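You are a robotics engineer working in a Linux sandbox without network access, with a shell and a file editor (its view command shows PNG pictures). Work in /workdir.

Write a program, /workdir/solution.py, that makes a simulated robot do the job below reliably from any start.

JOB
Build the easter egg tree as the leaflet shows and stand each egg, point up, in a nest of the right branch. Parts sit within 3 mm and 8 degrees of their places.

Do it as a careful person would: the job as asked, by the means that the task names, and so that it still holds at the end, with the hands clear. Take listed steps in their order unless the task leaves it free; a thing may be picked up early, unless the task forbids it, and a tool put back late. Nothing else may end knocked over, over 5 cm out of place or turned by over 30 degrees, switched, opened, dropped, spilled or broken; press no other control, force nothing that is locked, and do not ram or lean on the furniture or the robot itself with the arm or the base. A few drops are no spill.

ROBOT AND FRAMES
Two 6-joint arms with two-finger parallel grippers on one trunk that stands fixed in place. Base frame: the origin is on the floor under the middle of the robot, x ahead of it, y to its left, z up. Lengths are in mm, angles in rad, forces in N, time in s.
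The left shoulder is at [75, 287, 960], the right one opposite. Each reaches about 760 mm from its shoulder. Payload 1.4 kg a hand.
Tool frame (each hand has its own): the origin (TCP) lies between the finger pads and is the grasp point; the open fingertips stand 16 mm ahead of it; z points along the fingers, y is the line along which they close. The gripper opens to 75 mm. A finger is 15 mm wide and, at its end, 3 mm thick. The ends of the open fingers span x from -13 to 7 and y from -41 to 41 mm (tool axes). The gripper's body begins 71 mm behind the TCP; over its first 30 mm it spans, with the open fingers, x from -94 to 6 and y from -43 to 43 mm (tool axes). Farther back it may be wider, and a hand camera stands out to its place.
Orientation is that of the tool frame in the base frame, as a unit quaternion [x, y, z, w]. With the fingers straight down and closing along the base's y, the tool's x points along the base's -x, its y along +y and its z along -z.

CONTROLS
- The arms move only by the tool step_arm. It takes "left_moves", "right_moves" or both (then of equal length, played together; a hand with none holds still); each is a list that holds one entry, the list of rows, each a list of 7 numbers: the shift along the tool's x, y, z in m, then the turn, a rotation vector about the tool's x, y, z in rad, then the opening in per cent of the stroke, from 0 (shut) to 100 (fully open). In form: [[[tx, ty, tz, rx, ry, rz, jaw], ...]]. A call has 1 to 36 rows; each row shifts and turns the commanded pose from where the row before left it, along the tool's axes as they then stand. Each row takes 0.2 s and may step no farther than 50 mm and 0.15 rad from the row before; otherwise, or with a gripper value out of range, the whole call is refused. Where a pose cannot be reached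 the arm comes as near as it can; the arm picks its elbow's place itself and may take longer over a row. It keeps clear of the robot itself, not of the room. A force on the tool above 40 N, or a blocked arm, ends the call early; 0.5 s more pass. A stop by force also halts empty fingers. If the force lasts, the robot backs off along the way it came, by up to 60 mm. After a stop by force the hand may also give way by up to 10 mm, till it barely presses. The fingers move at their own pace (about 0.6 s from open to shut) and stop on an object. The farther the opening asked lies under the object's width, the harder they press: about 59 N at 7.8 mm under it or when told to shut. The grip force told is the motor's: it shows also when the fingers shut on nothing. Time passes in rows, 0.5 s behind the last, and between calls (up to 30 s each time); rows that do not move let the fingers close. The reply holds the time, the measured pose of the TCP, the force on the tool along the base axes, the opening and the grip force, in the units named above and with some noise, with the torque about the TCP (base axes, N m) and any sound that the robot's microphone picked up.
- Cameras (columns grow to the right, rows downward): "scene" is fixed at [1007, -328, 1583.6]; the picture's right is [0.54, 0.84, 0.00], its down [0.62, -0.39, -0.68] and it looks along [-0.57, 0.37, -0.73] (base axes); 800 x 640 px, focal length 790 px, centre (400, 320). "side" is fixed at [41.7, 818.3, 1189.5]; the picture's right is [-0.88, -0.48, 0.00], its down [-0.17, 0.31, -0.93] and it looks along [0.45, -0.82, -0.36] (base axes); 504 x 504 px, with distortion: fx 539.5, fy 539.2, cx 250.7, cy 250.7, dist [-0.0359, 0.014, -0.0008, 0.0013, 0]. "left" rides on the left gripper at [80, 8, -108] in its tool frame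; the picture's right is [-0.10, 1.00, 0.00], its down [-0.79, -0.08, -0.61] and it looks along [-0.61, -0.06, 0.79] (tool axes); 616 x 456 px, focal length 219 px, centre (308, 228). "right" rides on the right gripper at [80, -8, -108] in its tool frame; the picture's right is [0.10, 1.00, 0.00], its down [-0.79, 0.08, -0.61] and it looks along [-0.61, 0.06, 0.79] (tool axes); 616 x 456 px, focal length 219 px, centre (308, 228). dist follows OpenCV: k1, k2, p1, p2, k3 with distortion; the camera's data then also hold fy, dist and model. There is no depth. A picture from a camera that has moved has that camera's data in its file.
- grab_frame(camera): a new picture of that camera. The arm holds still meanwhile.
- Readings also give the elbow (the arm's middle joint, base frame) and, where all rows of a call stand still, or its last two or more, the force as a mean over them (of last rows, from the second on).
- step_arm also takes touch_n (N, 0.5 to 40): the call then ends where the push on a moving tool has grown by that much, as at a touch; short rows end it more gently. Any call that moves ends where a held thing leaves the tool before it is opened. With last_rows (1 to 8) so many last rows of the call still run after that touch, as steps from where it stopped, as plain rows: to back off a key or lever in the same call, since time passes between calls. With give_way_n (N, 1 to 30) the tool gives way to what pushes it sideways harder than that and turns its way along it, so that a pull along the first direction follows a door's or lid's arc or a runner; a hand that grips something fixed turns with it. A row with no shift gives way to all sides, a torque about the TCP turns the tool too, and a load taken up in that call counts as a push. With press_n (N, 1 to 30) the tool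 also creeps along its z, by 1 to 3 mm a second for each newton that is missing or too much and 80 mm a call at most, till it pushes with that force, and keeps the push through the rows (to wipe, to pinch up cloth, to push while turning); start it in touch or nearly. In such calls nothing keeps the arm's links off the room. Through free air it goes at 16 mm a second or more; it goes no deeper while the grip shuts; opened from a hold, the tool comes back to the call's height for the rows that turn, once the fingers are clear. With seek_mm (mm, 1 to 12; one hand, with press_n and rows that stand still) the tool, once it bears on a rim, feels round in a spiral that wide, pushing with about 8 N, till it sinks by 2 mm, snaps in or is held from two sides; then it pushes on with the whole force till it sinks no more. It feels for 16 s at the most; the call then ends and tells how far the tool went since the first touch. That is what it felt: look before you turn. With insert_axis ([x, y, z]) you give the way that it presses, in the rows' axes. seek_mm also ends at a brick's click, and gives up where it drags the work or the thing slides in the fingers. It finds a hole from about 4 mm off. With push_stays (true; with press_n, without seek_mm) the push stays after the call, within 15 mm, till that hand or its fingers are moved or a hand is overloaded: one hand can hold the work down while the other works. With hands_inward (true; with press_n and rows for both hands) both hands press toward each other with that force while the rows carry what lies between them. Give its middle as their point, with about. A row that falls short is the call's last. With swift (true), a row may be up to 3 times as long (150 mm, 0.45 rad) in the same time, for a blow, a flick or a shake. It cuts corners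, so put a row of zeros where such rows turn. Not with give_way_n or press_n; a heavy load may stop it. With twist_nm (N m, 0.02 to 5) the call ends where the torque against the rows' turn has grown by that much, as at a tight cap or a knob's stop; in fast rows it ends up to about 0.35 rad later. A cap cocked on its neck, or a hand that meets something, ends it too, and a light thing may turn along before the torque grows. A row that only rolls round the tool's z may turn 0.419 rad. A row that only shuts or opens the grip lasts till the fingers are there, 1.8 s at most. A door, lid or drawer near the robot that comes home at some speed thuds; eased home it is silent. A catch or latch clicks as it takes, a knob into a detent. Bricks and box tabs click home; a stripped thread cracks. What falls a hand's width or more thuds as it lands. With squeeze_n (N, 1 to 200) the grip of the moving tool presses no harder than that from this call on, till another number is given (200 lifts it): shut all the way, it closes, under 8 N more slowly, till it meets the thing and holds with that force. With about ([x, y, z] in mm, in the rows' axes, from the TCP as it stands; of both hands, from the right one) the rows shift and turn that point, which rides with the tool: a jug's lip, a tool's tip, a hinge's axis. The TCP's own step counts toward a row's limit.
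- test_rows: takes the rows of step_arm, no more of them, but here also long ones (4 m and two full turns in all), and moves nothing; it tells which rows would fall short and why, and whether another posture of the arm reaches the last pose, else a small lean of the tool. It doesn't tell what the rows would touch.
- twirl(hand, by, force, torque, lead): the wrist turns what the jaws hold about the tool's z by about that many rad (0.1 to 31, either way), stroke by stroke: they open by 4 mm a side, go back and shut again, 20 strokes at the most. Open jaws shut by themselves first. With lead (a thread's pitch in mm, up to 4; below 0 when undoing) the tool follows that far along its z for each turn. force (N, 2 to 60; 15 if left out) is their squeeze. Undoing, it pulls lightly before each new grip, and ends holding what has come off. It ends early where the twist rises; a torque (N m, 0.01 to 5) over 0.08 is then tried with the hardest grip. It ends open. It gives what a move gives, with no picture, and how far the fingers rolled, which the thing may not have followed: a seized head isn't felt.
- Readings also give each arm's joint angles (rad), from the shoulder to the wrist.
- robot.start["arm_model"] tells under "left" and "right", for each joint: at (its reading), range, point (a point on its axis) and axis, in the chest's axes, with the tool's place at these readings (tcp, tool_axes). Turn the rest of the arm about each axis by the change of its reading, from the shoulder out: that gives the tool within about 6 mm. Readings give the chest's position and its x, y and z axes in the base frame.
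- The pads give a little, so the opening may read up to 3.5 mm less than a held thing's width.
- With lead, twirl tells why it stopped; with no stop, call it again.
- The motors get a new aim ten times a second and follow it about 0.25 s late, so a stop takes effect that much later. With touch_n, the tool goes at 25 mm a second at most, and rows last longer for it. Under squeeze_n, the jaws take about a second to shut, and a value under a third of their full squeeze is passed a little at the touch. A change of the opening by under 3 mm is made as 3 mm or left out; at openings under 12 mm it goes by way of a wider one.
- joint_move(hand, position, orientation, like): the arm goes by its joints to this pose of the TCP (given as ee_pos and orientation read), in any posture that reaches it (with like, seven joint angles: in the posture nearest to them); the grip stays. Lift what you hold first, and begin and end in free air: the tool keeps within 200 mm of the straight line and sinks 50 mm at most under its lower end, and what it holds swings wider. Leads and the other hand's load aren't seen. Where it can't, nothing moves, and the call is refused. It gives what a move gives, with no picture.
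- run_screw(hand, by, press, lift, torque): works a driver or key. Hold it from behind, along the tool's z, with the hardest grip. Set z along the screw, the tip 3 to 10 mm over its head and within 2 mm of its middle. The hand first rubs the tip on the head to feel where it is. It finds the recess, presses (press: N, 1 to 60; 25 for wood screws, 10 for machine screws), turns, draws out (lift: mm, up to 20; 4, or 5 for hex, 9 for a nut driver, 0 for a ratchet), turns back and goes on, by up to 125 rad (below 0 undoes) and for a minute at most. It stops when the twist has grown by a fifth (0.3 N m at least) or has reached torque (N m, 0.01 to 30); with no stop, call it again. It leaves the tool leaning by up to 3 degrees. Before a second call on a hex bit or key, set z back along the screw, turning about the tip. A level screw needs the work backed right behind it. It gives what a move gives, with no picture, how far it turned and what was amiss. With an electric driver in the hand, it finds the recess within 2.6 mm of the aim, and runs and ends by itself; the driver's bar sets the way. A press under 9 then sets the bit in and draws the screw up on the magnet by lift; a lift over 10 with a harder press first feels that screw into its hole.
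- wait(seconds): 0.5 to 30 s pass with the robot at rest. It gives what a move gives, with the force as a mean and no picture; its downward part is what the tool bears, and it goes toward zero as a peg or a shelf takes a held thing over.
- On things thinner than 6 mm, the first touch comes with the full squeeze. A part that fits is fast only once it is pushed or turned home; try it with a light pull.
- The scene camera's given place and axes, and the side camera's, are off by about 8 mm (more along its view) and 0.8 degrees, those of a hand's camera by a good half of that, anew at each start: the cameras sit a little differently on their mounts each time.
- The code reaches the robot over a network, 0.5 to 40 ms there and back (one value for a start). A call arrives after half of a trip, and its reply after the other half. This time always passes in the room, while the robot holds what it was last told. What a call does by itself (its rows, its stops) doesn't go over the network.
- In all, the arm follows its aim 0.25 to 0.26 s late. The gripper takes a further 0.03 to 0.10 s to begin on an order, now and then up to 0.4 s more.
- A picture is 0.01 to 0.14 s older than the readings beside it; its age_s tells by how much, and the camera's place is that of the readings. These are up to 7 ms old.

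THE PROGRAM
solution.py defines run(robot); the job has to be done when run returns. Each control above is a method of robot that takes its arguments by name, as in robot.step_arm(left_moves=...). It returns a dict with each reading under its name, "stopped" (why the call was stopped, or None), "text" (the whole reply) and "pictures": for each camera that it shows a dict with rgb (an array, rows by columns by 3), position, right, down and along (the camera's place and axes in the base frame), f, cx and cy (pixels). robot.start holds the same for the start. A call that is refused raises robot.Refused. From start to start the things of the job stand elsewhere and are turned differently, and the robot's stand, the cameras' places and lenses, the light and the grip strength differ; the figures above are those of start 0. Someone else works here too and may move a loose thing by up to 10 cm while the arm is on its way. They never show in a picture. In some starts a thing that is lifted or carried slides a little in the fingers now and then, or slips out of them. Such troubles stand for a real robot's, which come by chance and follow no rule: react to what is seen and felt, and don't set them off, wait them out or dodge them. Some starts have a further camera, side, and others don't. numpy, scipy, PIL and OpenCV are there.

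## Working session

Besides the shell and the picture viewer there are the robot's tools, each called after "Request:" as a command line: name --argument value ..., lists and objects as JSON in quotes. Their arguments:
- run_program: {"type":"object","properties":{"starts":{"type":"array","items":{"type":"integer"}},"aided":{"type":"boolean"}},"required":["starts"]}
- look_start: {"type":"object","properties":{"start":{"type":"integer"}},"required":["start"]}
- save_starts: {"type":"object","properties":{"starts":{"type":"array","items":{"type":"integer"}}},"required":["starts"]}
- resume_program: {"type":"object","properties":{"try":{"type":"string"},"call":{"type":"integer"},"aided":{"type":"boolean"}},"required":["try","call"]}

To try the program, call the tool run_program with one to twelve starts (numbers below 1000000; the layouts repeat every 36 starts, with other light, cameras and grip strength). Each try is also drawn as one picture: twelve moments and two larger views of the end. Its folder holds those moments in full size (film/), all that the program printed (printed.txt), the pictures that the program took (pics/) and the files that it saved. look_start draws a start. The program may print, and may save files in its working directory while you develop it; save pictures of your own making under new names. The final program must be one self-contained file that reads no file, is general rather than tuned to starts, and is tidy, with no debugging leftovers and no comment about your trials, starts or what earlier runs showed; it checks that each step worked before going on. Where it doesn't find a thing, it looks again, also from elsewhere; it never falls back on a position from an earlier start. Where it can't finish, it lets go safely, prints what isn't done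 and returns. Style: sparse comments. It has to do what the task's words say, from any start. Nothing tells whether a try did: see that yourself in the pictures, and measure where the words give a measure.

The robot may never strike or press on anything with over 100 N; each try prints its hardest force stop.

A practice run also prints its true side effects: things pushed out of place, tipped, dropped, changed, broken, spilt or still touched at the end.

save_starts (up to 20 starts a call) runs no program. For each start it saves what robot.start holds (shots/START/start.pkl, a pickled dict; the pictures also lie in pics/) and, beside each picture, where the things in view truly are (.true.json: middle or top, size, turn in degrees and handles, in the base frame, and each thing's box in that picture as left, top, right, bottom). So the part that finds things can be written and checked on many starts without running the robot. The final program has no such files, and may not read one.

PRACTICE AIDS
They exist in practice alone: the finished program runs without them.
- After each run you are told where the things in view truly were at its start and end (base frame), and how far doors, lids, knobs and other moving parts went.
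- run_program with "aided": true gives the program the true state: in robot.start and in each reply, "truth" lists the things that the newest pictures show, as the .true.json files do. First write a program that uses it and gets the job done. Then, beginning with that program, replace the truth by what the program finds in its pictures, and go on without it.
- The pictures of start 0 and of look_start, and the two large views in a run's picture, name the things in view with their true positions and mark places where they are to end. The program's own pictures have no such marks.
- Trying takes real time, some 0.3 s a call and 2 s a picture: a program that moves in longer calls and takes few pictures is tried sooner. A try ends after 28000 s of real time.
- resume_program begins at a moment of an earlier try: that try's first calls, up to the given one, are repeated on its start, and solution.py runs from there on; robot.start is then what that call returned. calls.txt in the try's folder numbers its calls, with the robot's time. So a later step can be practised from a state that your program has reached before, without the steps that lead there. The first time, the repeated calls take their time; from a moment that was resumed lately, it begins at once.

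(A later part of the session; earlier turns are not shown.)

```bash
cd /workdir; ls; wc -l src/*.py; ls runs | tail -30; cat build.sh
```

```text
__pycache__
build.sh
dev
pics
runs
shots
solution.py
src
src_v1
src_v2
src_v3
start0
   80 src/a_geom.py
  178 src/b_shapes.py
  472 src/c_vision.py
  236 src/d_arm.py
  173 src/e_plan.py
  702 src/f_job.py
 1841 total
009_start20
009_start27
009_start3
009_start6
009_start8
010_start27
011_start36
011_start37
011_start38
011_start40
011_start43
011_start45
011_start49
011_start50
011_start51
011_start53
011_start63
011_start66
013_start72
013_start73
013_start74
013_start76
013_start79
013_start81
013_start83
013_start86
013_start87
013_start89
013_start92
013_start99
#!/bin/bash
cd /workdir
cat src/a_geom.py src/b_shapes.py src/c_vision.py src/d_arm.py src/e_plan.py src/f_job.py > dev/clean.py
if [ "$1" = final ]; then cp dev/clean.py solution.py; else cat dev/clean.py dev/hooks.py $1 > solution.py; fi
python3 -m py_compile solution.py && wc -l dev/clean.py
```

```bash
cd /workdir; cat src/a_geom.py src/b_shapes.py
```

```text
from collections import Counter
from functools import cache
from itertools import product, takewhile
from types import SimpleNamespace

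import cv2
import numpy as np
from scipy import ndimage
from scipy.linalg import block_diag
from scipy.spatial import ConvexHull
from scipy.spatial.distance import cdist
from scipy.spatial.transform import Rotation

DEG = np.pi / 180
UP = np.array([0.0, 0.0, 1.0])


# ---------------------------------------------------------------- poses

def turn(axis, angle):
    c, s = np.cos(angle), np.sin(angle)
    i, j = (axis + 1) % 3, (axis + 2) % 3
    R = np.eye(3)
    R[i, i] = R[j, j] = c
    R[j, i], R[i, j] = s, -s
    return R


def pose(p=(0, 0, 0), R=np.eye(3)):
    T = np.eye(4)
    T[:3, :3], T[:3, 3] = R, p
    return T


def upright(p, yaw=0.0):
    return pose(p, turn(2, yaw))


def inv(T):
    return pose(-T[:3, :3].T @ T[:3, 3], T[:3, :3].T)


def apply(T, points):
    return np.asarray(points) @ T[:3, :3].T + T[:3, 3]


def rotvec(R):
    return Rotation.from_matrix(R).as_rotvec()


def screw(d):
    return pose(d[:3], Rotation.from_rotvec(d[3:]).as_matrix())


def twist(T):
    return np.r_[T[:3, 3], rotvec(T[:3, :3])]


def shifted(T, d):
    return pose(T[:3, 3] + d, T[:3, :3])


def lean(T):
    return np.arccos(np.clip(T[2, 2], -1, 1))


def heading(T):
    return np.arctan2(T[1, 0] - T[0, 1], T[0, 0] + T[1, 1])


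def wrap(angle, period=2 * np.pi):
    return (angle + period / 2) % period - period / 2


def unit(v):
    return v / np.maximum(np.linalg.norm(v, axis=-1, keepdims=True), 1e-9)


def skew(v):
    return np.array([[0, -v[2], v[1]], [v[2], 0, -v[0]], [-v[1], v[0], 0]])


# ---------------------------------------------------------------- shapes (mm)

class Solid:
    """A convex piece of one stuff. Only its edges within the heights `span` are looked for in pictures."""

    def __init__(self, points, stuff, span=(-np.inf, np.inf)):
        points = np.asarray(points, float)
        hull = ConvexHull(points)
        self.planes, face = np.unique(hull.equations.round(4), axis=0, return_inverse=True)
        i, k = np.nonzero((hull.neighbors > np.arange(len(face))[:, None]) & (face[hull.neighbors] != face[:, None]))
        self.ends = points[np.c_[hull.simplices[i, (k + 1) % 3], hull.simplices[i, (k + 2) % 3]]]
        self.faces = np.c_[face[i], face[hull.neighbors[i, k]]]
        self.sharp = self.planes[self.faces, :3].prod(1).sum(1) < 0.5
        self.triangles, self.normals = points[hull.simplices], hull.equations[:, :3]
        self.points, self.stuff, self.span = points[hull.vertices], STUFFS.index(stuff), span
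        self.centre = (points.min(0) + points.max(0)) / 2
        self.radius = np.linalg.norm(points - self.centre, axis=1).max()

    def distance(self, points):
        return (points @ self.planes[:, :3].T + self.planes[:, 3]).max(1)


def box(x, y, z):
    return [(a, b, c) for a in x for b in y for c in z]


def lathe(profile, x=0.0, n=28):
    a = np.arange(n) * 2 * np.pi / n
    return np.concatenate([np.c_[x + r * np.cos(a), r * np.sin(a), np.full(n, z)] for r, z in profile])


def slab(outline, half):
    return [(x, y, z) for x, z in outline for y in (-half, half)]


def peg(z0, z1):
    return Solid(box((-6.1, 6.1), (-6.1, 6.1), (z0, z1)), 'trunk')


def board_shape():
    rim = ((2.3, 0), (0.7, -0.7), (0, -2.3), (0, -9.5), (0.9, -11.3))
    return [Solid([p for cut, z in rim for p in box((cut - 149.8, 149.8 - cut), (cut - 370, 370 - cut), (z,))], 'board')]


def foot_shape():
    return [Solid(lathe([(60.8, 7.3), (59.5, 15.5), (29.3, FOOT_TOP)], n=48), 'foot'), Solid(lathe([(67, 0), (67, 6.8)]), 'board', UNSEEN)]


def branch_shape(reach):
    bar = [box(side * np.array(x), side * np.array(y), (0, BAR_TOP - 0.2))
           for side in (-1, 1) for x, y in (((7, reach - 21), (-12.3, 12.3)), ((-7, 7), (7, 12.3)))]
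    return [Solid(points, 'branch') for points in bar] + [
        Solid(lathe([(22.2, 0.6), (22.9, 6), (22.9, NEST_TOP)], x), 'nest') for x in (-reach, reach)]


def egg_shape(stuff):
    a = np.linspace(0.2, np.pi - 0.2, 13)
    width = 20.85 * np.sin(a) * (1 + 0.14 * np.cos(a) + 0.05 * np.cos(a) ** 2)
    return [Solid(lathe(zip(width, 27.4 - 28 * np.cos(a)), n=20), stuff, (10, 99))]


def bird_shape():
    tail = [(-24.5, 56.5), (-28.7, 50), (-19.5, 32), (-11, 42)]
    belly = [(-19.5, 32), (-10, 25), (0.8, 22.7), (10.5, 23.7), (21, 33), (5, 43.3), (-11, 42)]
    head = [(21, 33), (22.7, 47), (22, 54.5), (17, 59.7), (9.5, 54.5), (5, 43.3)]
    beak = [(22.7, 47), (28, 51.5), (22, 54.5)]
    return [Solid(slab(WING, 7.4), 'red'), Solid(lathe([(13.5, 0), (13.5, 21.8), (11.5, 24.3)]), 'bird')] + [
        Solid(slab(outline, 7.2), 'bird') for outline in (tail, belly, head, beak)]


def hand_shape(opening):
    solids = [Solid(box((-94, 6), (-46, 46), (-101, -68)), 'grip', UNSEEN),
              Solid(lathe([(33, -101), (33, -200)], -44, 8), 'grip', UNSEEN),
              Solid(box((-20, 92), (-20, 20), (-140, -103)), 'grip', UNSEEN)]
    for side in (-1, 1):
        rings = [box((back, 6.5), side * (opening / 2 + np.array([-0.4, thick])), (z,)) for z, back, thick in
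                 ((14, -5.5, 2.2), (-11, -24.3, 6.4), (-37, -43, 16.7), (-58, -92, 24), (-80, -94, 24))]
        solids += [Solid(a + b, 'grip', (-28, 20)) for a, b in zip(rings, rings[1:])]
    return solids


# Log colour beside that of the board (red over green, green over blue, brightness): the path that shade and gloss
# take each stuff along, and the spread about it. The grip stands for all that is grey.
COLOURS = {
    'table': ([(-0.30, -0.08, -0.55), (-0.30, -0.12, -0.27), (-0.27, -0.14, -0.1)], (0.032, 0.034, 0.2)),
    'board': ([(0.03, 0.05, -0.25), (0, 0, 0), (-0.04, -0.05, 0.15)], (0.018, 0.024, 0.16)),
    'trunk': ([(0.29, 0.22, -1.12), (0.18, 0, -0.75)], (0.033, 0.045, 0.3)),
    'foot': ([(0.53, 0.19, -1.2), (0.31, -0.06, -0.8), (0.03, -0.21, -0.2)], (0.06, 0.045, 0.22)),
    'branch': ([(-0.25, 0.05, -0.2), (-0.5, 0.15, -0.8), (-0.47, 0.22, -1.2)], (0.08, 0.065, 0.22)),
    'nest': ([(0.04, 0.3, -0.15), (0.14, 0.46, -1.0)], (0.028, 0.07, 0.24)),
    'red': ([(0.5, 0, -0.8), (1.03, -0.09, -1.0), (0.2, -0.21, -0.1)], (0.11, 0.08, 0.24)),
    'blue': ([(-0.13, -0.38, -0.5), (-0.28, -0.63, -0.66), (-0.55, -0.85, -0.72)], (0.055, 0.045, 0.33)),
    'yellow': ([(0.04, 0.3, 0), (0.13, 0.7, -0.5), (0.14, 1.2, -0.55)], (0.04, 0.14, 0.28)),
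    'bird': ([(0.08, 0.14, -0.7), (-0.06, -0.05, 0.1)], (0.022, 0.032, 0.24)),
    'grip': ([(-0.03, -0.12, -1.3), (-0.14, -0.28, -0.9), (-0.09, -0.23, 0.2)], (0.04, 0.05, 0.45)),
}
STUFFS = list(COLOURS)
PALE, REDS, GREENS, OCHRES = ([STUFFS.index(stuff) for stuff in kin.split()]
                              for kin in ('board bird', 'red foot trunk', 'table branch', 'nest yellow trunk'))
UNSEEN = (0, 0)
FOOT_TOP, TRUNK_TOP, BAR_TOP, NEST_TOP, EGG_BELLY = 26.0, 34.0, 12.0, 17.3, 22.0
WING = [(-14.6, 38.7), (8.2, 33.5), (-3.1, 27.1)]
REACH = {'long branch': 110.0, 'middle branch': 85.0, 'short branch': 57.0}
EGGS = {'red egg': 'long branch', 'blue egg': 'middle branch', 'yellow egg': 'short branch'}
PEGS = {'peg': (FOOT_TOP, 42.0), 'trunk piece': (TRUNK_TOP, 62.0)}
SHAPES = {
    'board': board_shape(),
    'foot': foot_shape(),
    'peg': [peg(FOOT_TOP + 1.2, 42)],
    'trunk piece': [Solid(lathe([(13.55, 0), (13.55, TRUNK_TOP)]), 'trunk'), peg(TRUNK_TOP, 62)],
    'bird': bird_shape(),
    **{kind: branch_shape(reach) for kind, reach in REACH.items()},
    **{kind: egg_shape(kind.split()[0]) for kind in EGGS},
}


class Body:
    """A pose on a parent (None: the room), with its covariance in the body's own axes."""

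    def __init__(self, T, spread=(1, 1, 1, 1, 1, 1), parent=None):
        self.put(T, spread, parent)

    @property
    def T(self):
        return self.parent.T @ self.local if self.parent else self.local

    def put(self, T, spread, parent=None):
        self.parent, self.local, self.cov = parent, inv(parent.T) @ T if parent else T, np.zeros((6, 6))
        self.loosen(spread)

    def loosen(self, spread):
        """Add doubt: mm along and degrees about the base axes."""
        R = np.kron(np.eye(2), self.T[:3, :3])
        self.cov = self.cov + R.T @ np.diag((np.array(spread) * np.repeat([1, DEG], 3)) ** 2) @ R

    def tether(self, place, spread):
        """Take it to lie within `spread` mm of this place on its parent, whatever earlier pictures seemed to show."""
        self.local = pose(place, self.local[:3, :3])
        self.cov = block_diag(np.diag(np.square(spread)), self.cov[3:, 3:])

    def chain(self):
        return [self] + (self.parent.chain() if self.parent else [])

    def levelled(self):
        """The pose that it would have if neither it nor anything under it leaned."""
        T = upright(self.local[:3, 3], heading(self.local))
        return self.parent.levelled() @ T if self.parent else T


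class Thing(Body):
    def __init__(self, kind, T, spread, parent=None):
        super().__init__(T, spread, parent)
        self.kind, self.solids = kind, SHAPES.get(kind)


def cast(things, eye, rays):
    """Where rays from the eye first meet the things: depth, index of the thing, stuff and surface normal."""
    n = len(rays)
    depth, owner, stuff, normal = np.full(n, 1e4), np.full(n, -1), np.zeros(n, int), np.zeros((n, 3))
    for index, thing in enumerate(things):
        T = thing.T
        origin, local = apply(inv(T), eye), rays @ T[:3, :3]
        for solid in thing.solids:
            to = solid.centre - origin
            near = np.flatnonzero(to @ to - np.maximum(local @ to, 0) ** 2 < solid.radius ** 2)
            if not len(near):
                continue
            slope = local[near] @ solid.planes[:, :3].T
            t = -(solid.planes[:, :3] @ origin + solid.planes[:, 3]) / np.where(slope == 0, 1e-12, slope)
            enter = np.where(slope < 0, t, -np.inf)
            first = enter.max(1)
            hit = (first < np.where(slope < 0, np.inf, t).min(1)) & (first > 20) & (first < depth[near])
            k = near[hit]
            depth[k], owner[k], stuff[k] = first[hit], index, solid.stuff
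            normal[k] = solid.planes[enter[hit].argmax(1), :3] @ T[:3, :3].T
    return depth, owner, stuff, normal
```

```bash
cd /workdir; cat src/c_vision.py
```

```text
# ---------------------------------------------------------------- seeing

def mode(samples, start, width):
    for _ in range(6):
        weight = np.exp(-0.5 * (((samples - start) / width) ** 2).sum(1))
        start = (weight @ samples + 2 * start) / (weight.sum() + 2)
    return start


TONE_LEAST, TONE_STEP, TONE_CELLS = np.array([-0.9, -1.1, -2.4]), np.array([0.016, 0.02, 0.15]), (140, 140, 22)


@cache
def colour_table():
    """The odds of each stuff, on a grid of colours."""
    cells, table = np.float32(np.indices(TONE_CELLS).reshape(3, -1).T * TONE_STEP + TONE_LEAST), []
    for path, spread in COLOURS.values():
        beads = np.concatenate([np.linspace(a, b, 8) for a, b in zip(path, path[1:])])
        table.append(((1 + cdist(cells / spread, beads / spread, 'sqeuclidean') / 8) ** -5.5).mean(1) / np.prod(spread) / 16)
    return np.float32(table)


def camera(picture):
    return pose(picture['position'], Rotation.from_matrix(np.c_[picture['right'], picture['down'], picture['along']]).as_matrix())


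class View:
    """A picture from a camera whose pose is the body `eye`."""

    def __init__(self, picture, eye):
        self.eye, self.f = eye, picture['f']
        self.centre = np.array([picture['cx'], picture['cy']]) - 0.5
        self.rgb = cv2.GaussianBlur(np.asarray(picture['rgb'], np.float32), (0, 0), 0.6)
        self.size = np.array(self.rgb.shape[1::-1])
        r, g, b = np.log(self.rgb + 8).transpose(2, 0, 1)
        self.tone = np.stack([r - g, g - b, (r + g + b) / 3], -1)

    def project(self, points):
        c = apply(inv(self.eye.T), points)
        return c[..., :2] / np.maximum(c[..., 2:], 1e-3) * self.f + self.centre

    def inside(self, u, border=0):
        return ((u >= border) & (u <= self.size - 1 - border)).all(-1)

    def rays(self, u):
        return unit(np.c_[(u - self.centre) / self.f, np.ones(len(u))])

    def cast(self, things, u):
        T = self.eye.T
        return cast(things, T[:3, 3], self.rays(u) @ T[:3, :3].T)

    def grid(self, step):
        return np.mgrid[:self.size[1]:step, :self.size[0]:step][::-1].transpose(1, 2, 0)

    def at(self, image, u):
        u = np.rint(np.clip(u, 0, self.size - 1)).astype(int)
        return image[u[..., 1], u[..., 0]]

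    def balance(self, things, board=None):
        """Rate each pixel as each stuff, with the board and the table setting the colours. Returns the board's."""
        u = self.grid(8).reshape(-1, 2)
        tones, on_board = self.at(self.tone, u), self.cast(things, u)[2] == STUFFS.index('board')
        width, step = np.array([0.05, 0.07, 0.4]), np.mean(COLOURS['table'][0], 0)
        if board is None:
            fits = [np.exp(-0.5 * (((tones[:, None] - tones[on_board][::5] - d) / width) ** 2).sum(2)) for d in (0, step)]
            board = tones[on_board][::5][(fits[0][on_board].sum(0) * fits[1].sum(0)).argmax()]
        board = mode(tones[on_board], board, width)
        table = mode(tones[~on_board], board + step, width)
        light = table - step if (self.at(self.rgb, u)[on_board, 0] > 250).sum() > 0.3 * on_board.sum() else board
        cells = [np.ravel_multi_index(np.moveaxis(np.rint((self.tone - zero - TONE_LEAST) / TONE_STEP).astype(int), 2, 0), TONE_CELLS, 'clip')
                 for zero in (light, board)]
        self.odds = np.array([odds[cells[i in PALE]] for i, odds in enumerate(colour_table())])
        # For each stuff: 1 where a pixel may be of it, -1 where it is plainly another, 0 where that cannot be told.
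        rival = self.odds[:-1].max(0)
        agree = self.odds > rival / 5
        agree[PALE] = agree[PALE].any(0)
        akin = agree.copy()
        for kin in (REDS, GREENS, OCHRES):
            akin[kin] |= agree[kin].any(0)
        self.verdict = (np.int8(agree) - ~akin) * (rival > np.maximum(self.odds[-1], 0.3))
        return board

    def verdicts(self, stuff, u):
        col, row = np.moveaxis(np.clip(u + 0.5, 0, self.size - 1).astype(int), -1, 0)
        return self.verdict[stuff, row, col] * self.inside(u)

    def samples(self, things, wanted, margin):
        """Points on the wanted things, in the camera's axes, with their stuffs; small patches get more than their share."""
        u = np.mgrid[-margin:self.size[0] + margin:6, -margin:self.size[1] + margin:6].reshape(2, -1).T
        depth, owner, stuff, _ = self.cast(things, u)
        patch = (owner + 1) * len(STUFFS) + stuff
        chance = np.sqrt(32 / np.bincount(patch)[patch]) * np.array([thing in wanted for thing in things] + [False])[owner]
        keep = np.random.default_rng(0).random(len(u)) < chance
        return self.rays(u[keep]) * depth[keep, None], stuff[keep]

    def discord(self, points, stuff, moves=np.zeros((1, 6))):
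        """For each small move of the camera, the share of the points that fall on a wrong colour."""
        c = points - moves[:, None, :3] - np.cross(moves[:, None, 3:], points)
        verdict = self.verdicts(stuff, c[..., :2] / np.maximum(c[..., 2:], 1) * self.f + self.centre)
        return ((verdict < 0).sum(1) + 5) / ((verdict != 0).sum(1) + 20)

    def align(self, things, wanted, cov):
        """Move the camera, within the doubt `cov`, to where the picture's colours best agree with the things."""
        rng, root, (points, stuff) = np.random.default_rng(0), np.linalg.cholesky(cov), self.samples(things, wanted, 48)
        tries, best = rng.normal(size=(900, 6)), np.zeros((1, 6))
        for _ in range(7):
            tries = np.r_[best, tries]
            best = tries[np.argsort(self.discord(points, stuff, tries @ root.T) + 0.006 * (tries ** 2).sum(1))[:20]]
            tries = best[rng.integers(20, size=250)] + rng.multivariate_normal(np.zeros(6), np.cov(best.T) * 0.4, 250)
        self.eye.local = self.eye.local @ screw(root @ best[0])

    def locate(self, things, wanted, enough=0.4):
        """Fit the camera to the edges of the wanted things, by way of their colours if need be. Returns the fit's merit."""
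        eye, start, cov, fits = self.eye, self.eye.local, self.eye.cov, []
        for widen in (0, 2, 10):
            eye.local, eye.cov = start, cov
            if widen:
                self.align(things, wanted, (cov + np.diag(np.repeat([2, 0.01], 3) ** 2)) * widen)
            refine([self], things, [eye], (12, 6, 3), wanted)
            found = self.last.found
            fits.append((found.sum() / (len(found) + 20) - 2 * self.discord(*self.samples(things, wanted, 0))[0], eye.local))
            if fits[-1][0] > enough:
                break
        merit, eye.local = max(fits, key=lambda fit: fit[0])
        return merit

    def outline(self, things, wanted):
        """Points on the visible edges of the wanted things, their normals in the picture and what is on either side."""
        eye, parts = self.eye.T[:3, 3], []
        for thing in wanted:
            T = thing.T
            origin = apply(inv(T), eye)
            for solid in thing.solids:
                front = (solid.planes[:, :3] @ origin + solid.planes[:, 3] > 0)[solid.faces]
                ends = solid.ends[(front[:, 0] != front[:, 1]) | (front.all(1) & solid.sharp)]
                gap = (6 if thing.kind == 'board' else 3) * max(np.linalg.norm(origin - solid.centre), 100) / self.f
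                marks = np.r_[0, np.cumsum(np.linalg.norm(ends[:, 1] - ends[:, 0], axis=1))]
                along = np.arange(gap / 2, marks[-1], gap)
                k = np.searchsorted(marks, along) - 1
                way = unit(ends[k, 1] - ends[k, 0])
                x = ends[k, 0] + way * (along - marks[k])[:, None]
                rows = np.c_[x, apply(T, x), way @ T[:3, :3].T, np.full(len(x), things.index(thing))]
                parts.append(rows[(x[:, 2] > solid.span[0]) & (x[:, 2] < solid.span[1])])
        rows = np.concatenate(parts)
        rows = rows[self.inside(self.project(rows[:, 3:6]), 4)]
        local, world, way, owner = rows[:, :3], rows[:, 3:6], rows[:, 6:9], rows[:, 9].astype(int)
        u, far = self.project(world), np.linalg.norm(world - eye, axis=1)
        n = unit(self.project(world + 0.1 * way) - u) @ [[0, 1], [-1, 0]]
        depth, met, stuff, normal = (a.reshape(3, len(u), *a.shape[1:])
                                     for a in self.cast(things, np.r_[u, u - 1.2 * n, u + 1.2 * n]))
        hidden = (depth[0] < far - 1) | ((met[1:] != owner) & (depth[1:] < far - 8)).any(0) | (met[1:] != owner).all(0)
        plain = (stuff[1] == stuff[2]) & ((normal[1] * normal[2]).sum(1) > 0.8) & (abs(depth[1] - depth[2]) < 8)
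        keep = ~hidden & ~plain & (stuff[1:] != STUFFS.index('grip')).any(0)
        outward = (met[1] == owner) * 1.0 - (met[2] == owner)
        return SimpleNamespace(local=local[keep], owner=owner[keep], u=u[keep], n=n[keep], sides=stuff[1:, keep], outward=outward[keep])

    def across(self, m, steps):
        """The colours at these steps (pixels) across the outline m, and where they were taken."""
        line = np.float32(m.u[:, None] + m.n[:, None] * steps[:, None])
        beside = np.float32(m.n @ [[0, 1], [-1, 0]])[:, None]
        if not len(line):
            return np.zeros((0, len(steps), 3)), line
        return sum(cv2.remap(self.rgb, line + k * beside, None, cv2.INTER_LINEAR, borderMode=cv2.BORDER_REPLICATE)
                   for k in (-1, 0, 1)) / 3, line

    def match(self, things, wanted, reach):
        """The outline, with the best edge within reach (pixels) across each point and how good that edge is."""
        m = self.outline(things, wanted)
        steps = np.arange(-reach - 5, reach + 5.1, 0.5)
        rgb, line = self.across(m, steps)
        slope = np.linalg.norm(np.gradient(rgb, axis=1), axis=2) * 2
        pixel = np.rint(np.clip(line, 0, self.size - 1)).astype(int)
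        first, second = (self.odds[side[:, None], pixel[..., 1], pixel[..., 0]] for side in m.sides)
        vote = ndimage.uniform_filter1d((first - second) / (first + second + 1), 7, axis=1)
        change = (np.roll(vote, 6, 1) - np.roll(vote, -6, 1)) / 2
        alike = np.isin(m.sides, [STUFFS.index('bird'), STUFFS.index('board')]).all(0) | (m.sides[0] == m.sides[1])
        trust = np.where(alike[:, None], 0.3 * (reach < 5), np.clip(change + 0.2 * (reach < 5), 0, 1))
        peak = (slope >= np.roll(slope, 1, 1)) & (slope >= np.roll(slope, -1, 1)) & (abs(steps) <= reach) & (slope > 2.5)
        merit = peak * trust * np.minimum(slope / 12, 1)
        j = np.clip((merit * slope ** 0.3 * np.exp(-0.5 * (steps / reach) ** 2)).argmax(1), 1, len(steps) - 2)
        a, b, c = (slope[np.arange(len(j)), j + k] for k in (-1, 0, 1))
        m.goal = m.u + m.n * (steps[j] + np.clip(0.25 * (a - c) / np.minimum(a - 2 * b + c, -1e-6), -1, 1))[:, None]
        m.weight = merit[np.arange(len(j)), j]
        return m


def refine(views, things, free, reaches, wanted=None):
    """Move the free bodies until the things' outlines lie on the edges in the views.

    Returns, for each thing, how many outline points were in sight and which share of them found an edge.
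    """
    priors = [(vars(body).pop('rest', body.local), np.linalg.inv(body.cov)) for body in free]
    for reach in reaches:
        matches = [view.match(things, wanted or things, reach) for view in views]
        for tolerance in np.array([1, 0.7, 0.5, 0.4]) * reach / 4 + 0.3:
            H, g = block_diag(*[P for _, P in priors]), np.concatenate(
                [P @ twist(inv(body.local) @ rest) for body, (rest, P) in zip(free, priors)])
            poses = np.array([thing.T for thing in things])
            for view, m in zip(views, matches):
                world = np.einsum('nij,nj->ni', poses[m.owner, :3], np.c_[m.local, np.ones(len(m.local))])
                m.miss = ((m.goal - view.project(world)) * m.n).sum(1)
                c = apply(inv(view.eye.T), world)
                push = (np.c_[m.n, -(m.n * c[:, :2]).sum(1) / c[:, 2]] * view.f / c[:, 2:]) @ view.eye.T[:3, :3].T
                J = np.zeros((len(world), 6 * len(free)))
                for i, body in enumerate(free):
                    sign = np.array([body in thing.chain() for thing in things])[m.owner] * 1.0 - (body is view.eye)
                    k, T = np.flatnonzero(sign), body.T
                    along = push[k] @ T[:3, :3] * sign[k, None]
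                    J[k, 6 * i:6 * i + 6] = np.c_[along, np.cross(apply(inv(T), world[k]), along)]
                weight = m.weight / (1 + (m.miss / tolerance) ** 2) ** 2 / max(0.7, tolerance) ** 2
                # Blur and shade shift and swell each outline as a whole, by a part of a pixel.
                slack = np.c_[0.2 * m.n, 0.4 * m.outward][:, None] * (m.owner[:, None] == np.unique(m.owner))[..., None]
                rows = np.c_[J, m.miss, slack.reshape(len(J), 3 * slack.shape[1])]
                M, n = rows.T @ (rows * weight[:, None]), len(g) + 1
                M = M[:n, :n] - M[:n, n:] @ np.linalg.solve(M[n:, n:] + np.eye(len(M) - n), M[n:, :n])
                H, g = H + M[:-1, :-1], g + M[:-1, -1]
            for body, d in zip(free, np.linalg.solve(H, g).reshape(-1, 6)):
                body.local = body.local @ screw(d)
    cov = np.linalg.inv(H)
    for i, body in enumerate(free):
        body.cov = cov[6 * i:6 * i + 6, 6 * i:6 * i + 6]
    for view, m in zip(views, matches):
        view.last, m.found = m, (m.weight > 0.05) & (abs(m.miss) < 1)
    owner, found = np.concatenate([m.owner for m in matches]), np.concatenate([m.found for m in matches])
    return {thing: ((owner == i).sum(), found[owner == i].sum() / max((owner == i).sum(), 1)) for i, thing in enumerate(things)}


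# ---------------------------------------------------------------- finding

def resting(kind):
    """The ways a thing can rest on a level surface, as poses about a point of that surface."""
    def spun(T, step, end=360):
        return [upright((0, 0, 0), yaw) @ T for yaw in np.arange(0, end, step) * DEG]

    if kind in REACH:
        return spun(np.eye(4), 4, 180)
    if kind == 'bird':
        sides = [pose((0, 32 * s, 13.5), turn(0, 99 * s * DEG)) for s in (-1, 1)]
        return spun(np.eye(4), 8) + spun(sides[0], 8) + spun(sides[1], 8)
    lying = pose((-24, 0, 13.5 if kind == 'trunk piece' else 21), turn(1, np.pi / 2))
    return [np.eye(4)] + ([] if kind == 'foot' else spun(lying, 15))


@cache
def skin(kind):
    """Points spread over a thing's surface, with their normals, the area each stands for and their stuff."""
    rng, parts = np.random.default_rng(0), []
    solids = [solid for solid in SHAPES[kind] if solid.span != UNSEEN]
    for solid in solids:
        t = solid.triangles
        area = np.linalg.norm(np.cross(t[:, 1] - t[:, 0], t[:, 2] - t[:, 0]), axis=1) / 2
        k = rng.choice(len(t), 400, p=area / area.sum())
        points = np.einsum('nk,nkj->nj', rng.dirichlet([1, 1, 1], 400), t[k])
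        bare = np.flatnonzero(np.all([(other.distance(points) > 0.19) | (other is solid) for other in solids], 0))
        few = bare[:180 // len(solids)]
        parts.append((points[few], solid.normals[k[few]], np.full(len(few), area.sum() * len(bare) / 400 / len(few)),
                      np.full(len(few), solid.stuff)))
    return [np.concatenate(a) for a in zip(*parts)]


def likeness(views, things, thing):
    """A thing's pixels: the share with a wrong colour (of its worst stuff), the count with the right one, the share in sight."""
    points, normals, area, stuff = skin(thing.kind)
    points, normals, tally, shown = apply(thing.T, points), normals @ thing.T[:3, :3].T, np.zeros((3, len(STUFFS))), 0
    for view in views:
        to_eye, u = view.eye.T[:3, 3] - points, view.project(points)
        far = np.linalg.norm(to_eye, axis=1)
        facing, bare = (to_eye * normals).sum(1) / far, view.cast(things, u)[0] > far - 1.5
        pixels, verdict = area * facing * (facing > 0.3) * (view.f / far) ** 2, view.verdicts(stuff, u) * bare
        tally += [np.bincount(stuff, pixels * view.inside(u) * (verdict == sign), len(STUFFS)) for sign in (-1, 0, 1)]
        shown = max(shown, pixels @ (bare & view.inside(u)) / pixels.sum())
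    return SimpleNamespace(wrong=(tally[0] / ((1, 0.5, 1) @ tally + 30)).max(), right=tally[2].sum(), shown=shown)


def gains(view, things):
    """For every third pixel: how much better each stuff explains it than the things do, and their depth."""
    u = view.grid(3)
    depth, _, stuff, _ = view.cast(things, u.reshape(-1, 2))
    odds, stuff = view.odds[:, ::3, ::3], stuff.reshape(u.shape[:2])
    known = np.where(stuff < 2, odds[:2].max(0), np.take_along_axis(odds, stuff[None], 0)[0])
    return np.clip(np.log((odds + 1) / (known + 1)), -2.5, 2.5) * view.verdict[:, ::3, ::3].any(0), depth.reshape(u.shape[:2])


def evidence(views, maps, surface, T, shifts):
    """How much a thing posed at T and moved by each of the shifts adds to explaining the views."""
    points, normals, area, stuff = surface
    points, normals, total = apply(T, points), normals @ T[:3, :3].T, 0
    for view, (gain, depth) in zip(views, maps):
        to_eye = view.eye.T[:3, 3] - points - shifts[:, None]
        far = np.linalg.norm(to_eye, axis=2)
        pixels = area * np.maximum((to_eye * normals).sum(2), 0) * view.f ** 2 / far ** 3
        u = view.project(points + shifts[:, None])
        col, row = np.moveaxis(((np.clip(u, 0, view.size - 3) + 1.5) / 3).astype(int), 2, 0)
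        total = total + (gain[stuff, row, col] * pixels * view.inside(u) * (depth[row, col] > far - 6)).sum(1)
    return total


def candidates(views, things, kind, spots, seats):
    """The likeliest poses of one more thing of this kind, resting on one of the spots, and the seats that it may be in."""
    maps, surface, rests = [gains(view, things) for view in views], skin(kind), resting(kind)
    hint = 0
    for view, (gain, _) in zip(views, maps):
        near, u = ndimage.uniform_filter(gain[SHAPES[kind][0].stuff], 3), view.project(spots + UP * 16)
        hint = hint + np.maximum(near[tuple((np.clip(u, 0, view.size - 1)[:, ::-1] / 3).astype(int).T)], 0) * view.inside(u)
    spots = spots[np.argsort(-hint)[:max(min((hint > 0.5).sum(), 900), 1)]]
    scores = np.array([evidence(views, maps, surface, T, spots) for T in rests])
    ways, least = np.array([T[:3, 2] for T in rests]), max(0.2 * scores.max(), 30)
    found = []
    for standing in (True, False) * 4:
        i, j = np.unravel_index((scores * ((ways[:, 2:] > 0.5) == standing)).argmax(), scores.shape)
        if scores[i, j] > least:
            found.append(shifted(rests[i], spots[j]))
            scores[np.ix_(np.linalg.norm(ways - ways[i], axis=1) < 1, np.linalg.norm(spots - spots[j], axis=1) < 14)] = 0
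    return found, [T for T in seats if evidence(views, maps, surface, T, np.zeros((1, 3)))[0] > least]


def wings(view, things):
    """The red patches in a view that have pale wood all round them and are none of the things, each as its pixels."""
    red = view.odds[REDS].max(0) > np.delete(view.odds, REDS, 0).max(0)
    pale = view.odds[PALE].max(0) > np.delete(view.odds, PALE, 0).max(0) / 4
    labels, found = ndimage.label(red, np.ones((3, 3)))[0], []
    for i, (rows, cols) in enumerate(ndimage.find_objects(labels)):
        window = np.s_[max(rows.start - 5, 0):rows.stop + 5, max(cols.start - 5, 0):cols.stop + 5]
        away, green = ndimage.distance_transform_edt(labels[window] != i + 1), view.rgb[window][..., 1]
        rim = (away > 2) & (away < 3.5)
        if 8 < (away == 0).sum() < 3000 and pale[window][rim].mean() > 0.65:
            half = (np.percentile(green[away == 0], 10) + np.median(green[rim])) / 2
            patch, rim = (np.argwhere(mask)[:, ::-1] + (window[1].start, window[0].start) for mask in ((away < 2) & (green < half), rim))
            within, around = (np.isin(view.cast(things, u)[2], REDS).sum() / max(len(u), 1) for u in (patch, rim))
            vivid = len(patch) > 20 and np.percentile(view.at(view.tone, patch)[:, 0], 80) > np.median(view.at(view.tone, rim)[:, 0]) + 0.35
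            if vivid and (within < 0.2 or around > within - 0.15):
                found.append(patch)
    return found


def bird_candidates(views, things, kind, spots, seats):
    """The bird has the board's colour, so it is sought by its wing: resting poses that lay the wing on a red patch."""
    found, best = [], []
    for view in views:
        eye = view.eye.T[:3, 3]
        for patch, rest, level in product(wings(view, things), resting(kind), (spots[:, 2].min(), spots[:, 2].max())):
            ray = view.eye.T[:3, :3] @ np.r_[(patch.mean(0) - view.centre) / view.f, 1]
            corners = apply(rest, [(x, -7.4 * np.sign(ray @ rest[:3, 1]), z) for x, z in WING]) + UP * level
            shift = eye + ray * (corners[:, 2].mean() - eye[2]) / ray[2] - corners.mean(0)
            triangle = np.c_[view.project(corners + shift), np.ones(3)]
            shared = (np.c_[patch, np.ones(len(patch))] @ np.linalg.pinv(triangle) > -0.03).all(1).sum()
            overlap = shared / (abs(np.linalg.det(triangle)) * 0.6 + len(patch) - shared)
            if overlap > 0.65 and ray[2] < 0 and np.linalg.norm(spots - shift - UP * level, axis=1).min() < 9:
                found.append((shifted(rest, shift + UP * level), overlap))
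    for T, _ in sorted(found, key=lambda pair: -pair[1]):
        if all(np.linalg.norm((T - other)[:3] * (1, 1, 1, 0.02)) > 0.5 for other in best):
            best.append(T)
    return best[:12], seats


def riders(things, thing):
    return [other for other in things if thing in other.chain()]


def fit_alone(views, things, thing, T, spread, reaches):
    """Fit one thing, with all that it carries, from the pose T, and tell how well the views bear it out."""
    thing.put(T, spread, thing.parent)
    refine(views, things, [thing], reaches, riders(things, thing))
    found, weight, miss = np.concatenate([(view.last.found, view.last.weight, view.last.miss) for view in views], 1)
    fit = likeness(views, things, thing)
    fit.quality = (found + weight * np.exp(-2 * miss ** 2)).sum() / (len(miss) + 10) - fit.wrong
    fit.share, fit.T, fit.cov = found.sum() / max(len(miss), 1), thing.T, thing.cov
    return fit


def keep_best(thing, fits):
    best = max(fits, key=lambda fit: fit.quality)
    thing.put(best.T, np.zeros(6), thing.parent)
    thing.cov = best.cov
    return best


def fit_spin(views, things, thing):
    """Turn a thing with a square peg about its axis to where the peg's edges stand out best."""
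    start, angles, scores = thing.local, np.arange(-45, 45, 3) * DEG, []
    for angle in angles:
        thing.local, score = start @ upright((0, 0, 0), angle), 0
        for view in views:
            m = view.outline(things, [thing])
            tones = np.log(view.across(m, np.arange(-1.4, 1.5, 0.7))[0][m.local[:, 2] > PEGS[thing.kind][0] + 1] + 8)
            contrast = np.linalg.norm(tones[:, 2:] - tones[:, :-2], axis=2).max(1)
            score += (contrast / (contrast + 0.12) - 0.3).sum()
        scores.append(score + np.exp(-(angle / 0.15) ** 2))
    thing.local = start @ upright((0, 0, 0), angles[np.argmax(scores)])
    thing.cov[5, 5] += (2 * DEG) ** 2
    refine(views, things, [thing], (2, 1.5), [thing])


def fit_tipping(views, things, branch):
    """Fit a branch and all above it, trying the angles that an egg may have tipped it to."""
    level = upright(branch.T[:3, 3], heading(branch.T))
    poses = [branch.T] + [level @ pose(R=turn(1, angle * DEG)) for angle in (0, -3.5, 3.5, -7, 7)]
    keep_best(branch, [fit_alone(views, things, branch, T, (3, 2, 1, 2, 2, 1.5), (7, 3, 1.5)) for T in poses])


def fit_tilt(views, things, egg, usual):
    """Fit an egg from its usual pose, which is favoured, from its present one and from poses that are rolled over."""
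    def fit(T):
        return fit_alone(views, things, egg, T, (3, 3, 3, 8, 8, 8), (6, 3, 1.5))

    def rolled(T, angle, count):
        belly = pose(UP * EGG_BELLY)
        return [fit(T @ belly @ screw(np.r_[0, 0, 0, turn(2, k * 2 * np.pi / count)[0] * angle * DEG]) @ inv(belly)) for k in range(count)]

    present, cov = egg.T, egg.cov
    plain = fit_alone(views, things, egg, usual, (2, 2, 1, 2, 2, 2), (5, 2.5, 1.5))
    plain.quality += 0.12
    if np.allclose(usual, present):
        plain.T, plain.cov = present, cov
    fits = [plain, fit(present)] + rolled(usual, 28, 5)
    if keep_best(egg, fits).share < 0.75:
        fits += rolled(usual, 75, 7)
    best = keep_best(egg, fits)
    return best if best is plain else keep_best(egg, fits + rolled(best.T, 20, 4))


def fit_widely(views, things, thing, axes, spread):
    """Fit a thing from many poses that are strewn round its present one by `spread` (mm, degrees) in the given axes."""
    rng, fits = np.random.default_rng(0), [fit_alone(views, things, thing, thing.T, (1, 1, 1, 1, 1, 1), (3, 1.5))]
    fits[0].quality += 0.15
    for scale in np.linspace(1.2, 0.4, 24):
        best = keep_best(thing, fits)
        if best.share > 0.8:
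            break
        frame = pose(apply(best.T, skin(thing.kind)[0].mean(0)), axes)
        T = frame @ screw(rng.normal(size=6) * spread * np.repeat([scale, scale * DEG], 3)) @ inv(frame) @ best.T
        fits.append(fit_alone(views, things, thing, T, (4, 4, 4, 6, 6, 6), (10, 5, 2.5, 1.5)))
    return keep_best(thing, fits)


def find(views, things, kind, spots, seats):
    """The best fit of one more thing of this kind to the views, with the trust that it earns; or None."""
    thing, fits = Thing(kind, np.eye(4), np.ones(6)), []
    for seated, poses in enumerate((bird_candidates if kind == 'bird' else candidates)(views, things, kind, spots, seats)):
        for T in poses:
            lying = lean(T) > 1
            spread = (3, 3, 3, 5, 5, 10) if seated else (5, 5, 2, 10, 10, 15) if lying else (5, 5, 0.1, 0.1, 0.1, 15)
            fit = fit_alone(views, things + [thing], thing, T, spread, (8, 4, 2, 1.5))
            if seated and kind in EGGS:
                fit = fit_tilt(views, things + [thing], thing, T)
            fit.thing = Thing(kind, fit.T, spread)
            fit.trust = (fit.quality + 0.25 * (kind == 'bird') - (0.25 if kind in EGGS else 0.1) * lying) * min(fit.shown / (0.5 if seated else 0.7), 1)
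            if fit.quality > 0.35 and fit.wrong < 0.3 and fit.right > 60 and (seated or Room(things).gap(part_balls(kind, fit.T)) > -6):
                fits.append(fit)
    return max(fits, key=lambda fit: fit.trust * fit.right ** 0.2, default=None)


def find_board(view, level):
    """Where a level board at this height best lies between table on all sides, as the view shows it."""
    area = Thing('board', upright((450, 0, level)), np.ones(6))
    area.solids = [Solid(box((-250, 250), (-600, 600), (-1, 0)), 'board')]
    view.balance([area])
    cells = np.mgrid[50:950:5, -800:800:5].transpose(1, 2, 0)
    u = view.project(np.dstack([cells, np.full(cells.shape[:2], level)]))
    table, board = view.at(view.odds[0], u), view.at(view.odds[1], u)
    vote = np.float32((board - table) / (board + table + 1) * view.inside(u))
    best = []
    for yaw in np.arange(-9, 10, 3) * DEG:
        off = abs(np.mgrid[-230:231:5, -440:441:5].transpose(1, 2, 0) @ turn(2, yaw)[:2, :2]) - (150, 370)
        edge = off.max(2)
        score = cv2.filter2D(vote, -1, np.float32(np.where(edge < 0, 0.3 + 0.7 * (edge > -40), -1.0 * (edge < 40))),
                             borderType=cv2.BORDER_CONSTANT)
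        best.append((score.max(), yaw, *cells.reshape(-1, 2)[score.argmax()]))
    _, yaw, x, y = max(best)
    return upright((x, y, level), yaw)
```

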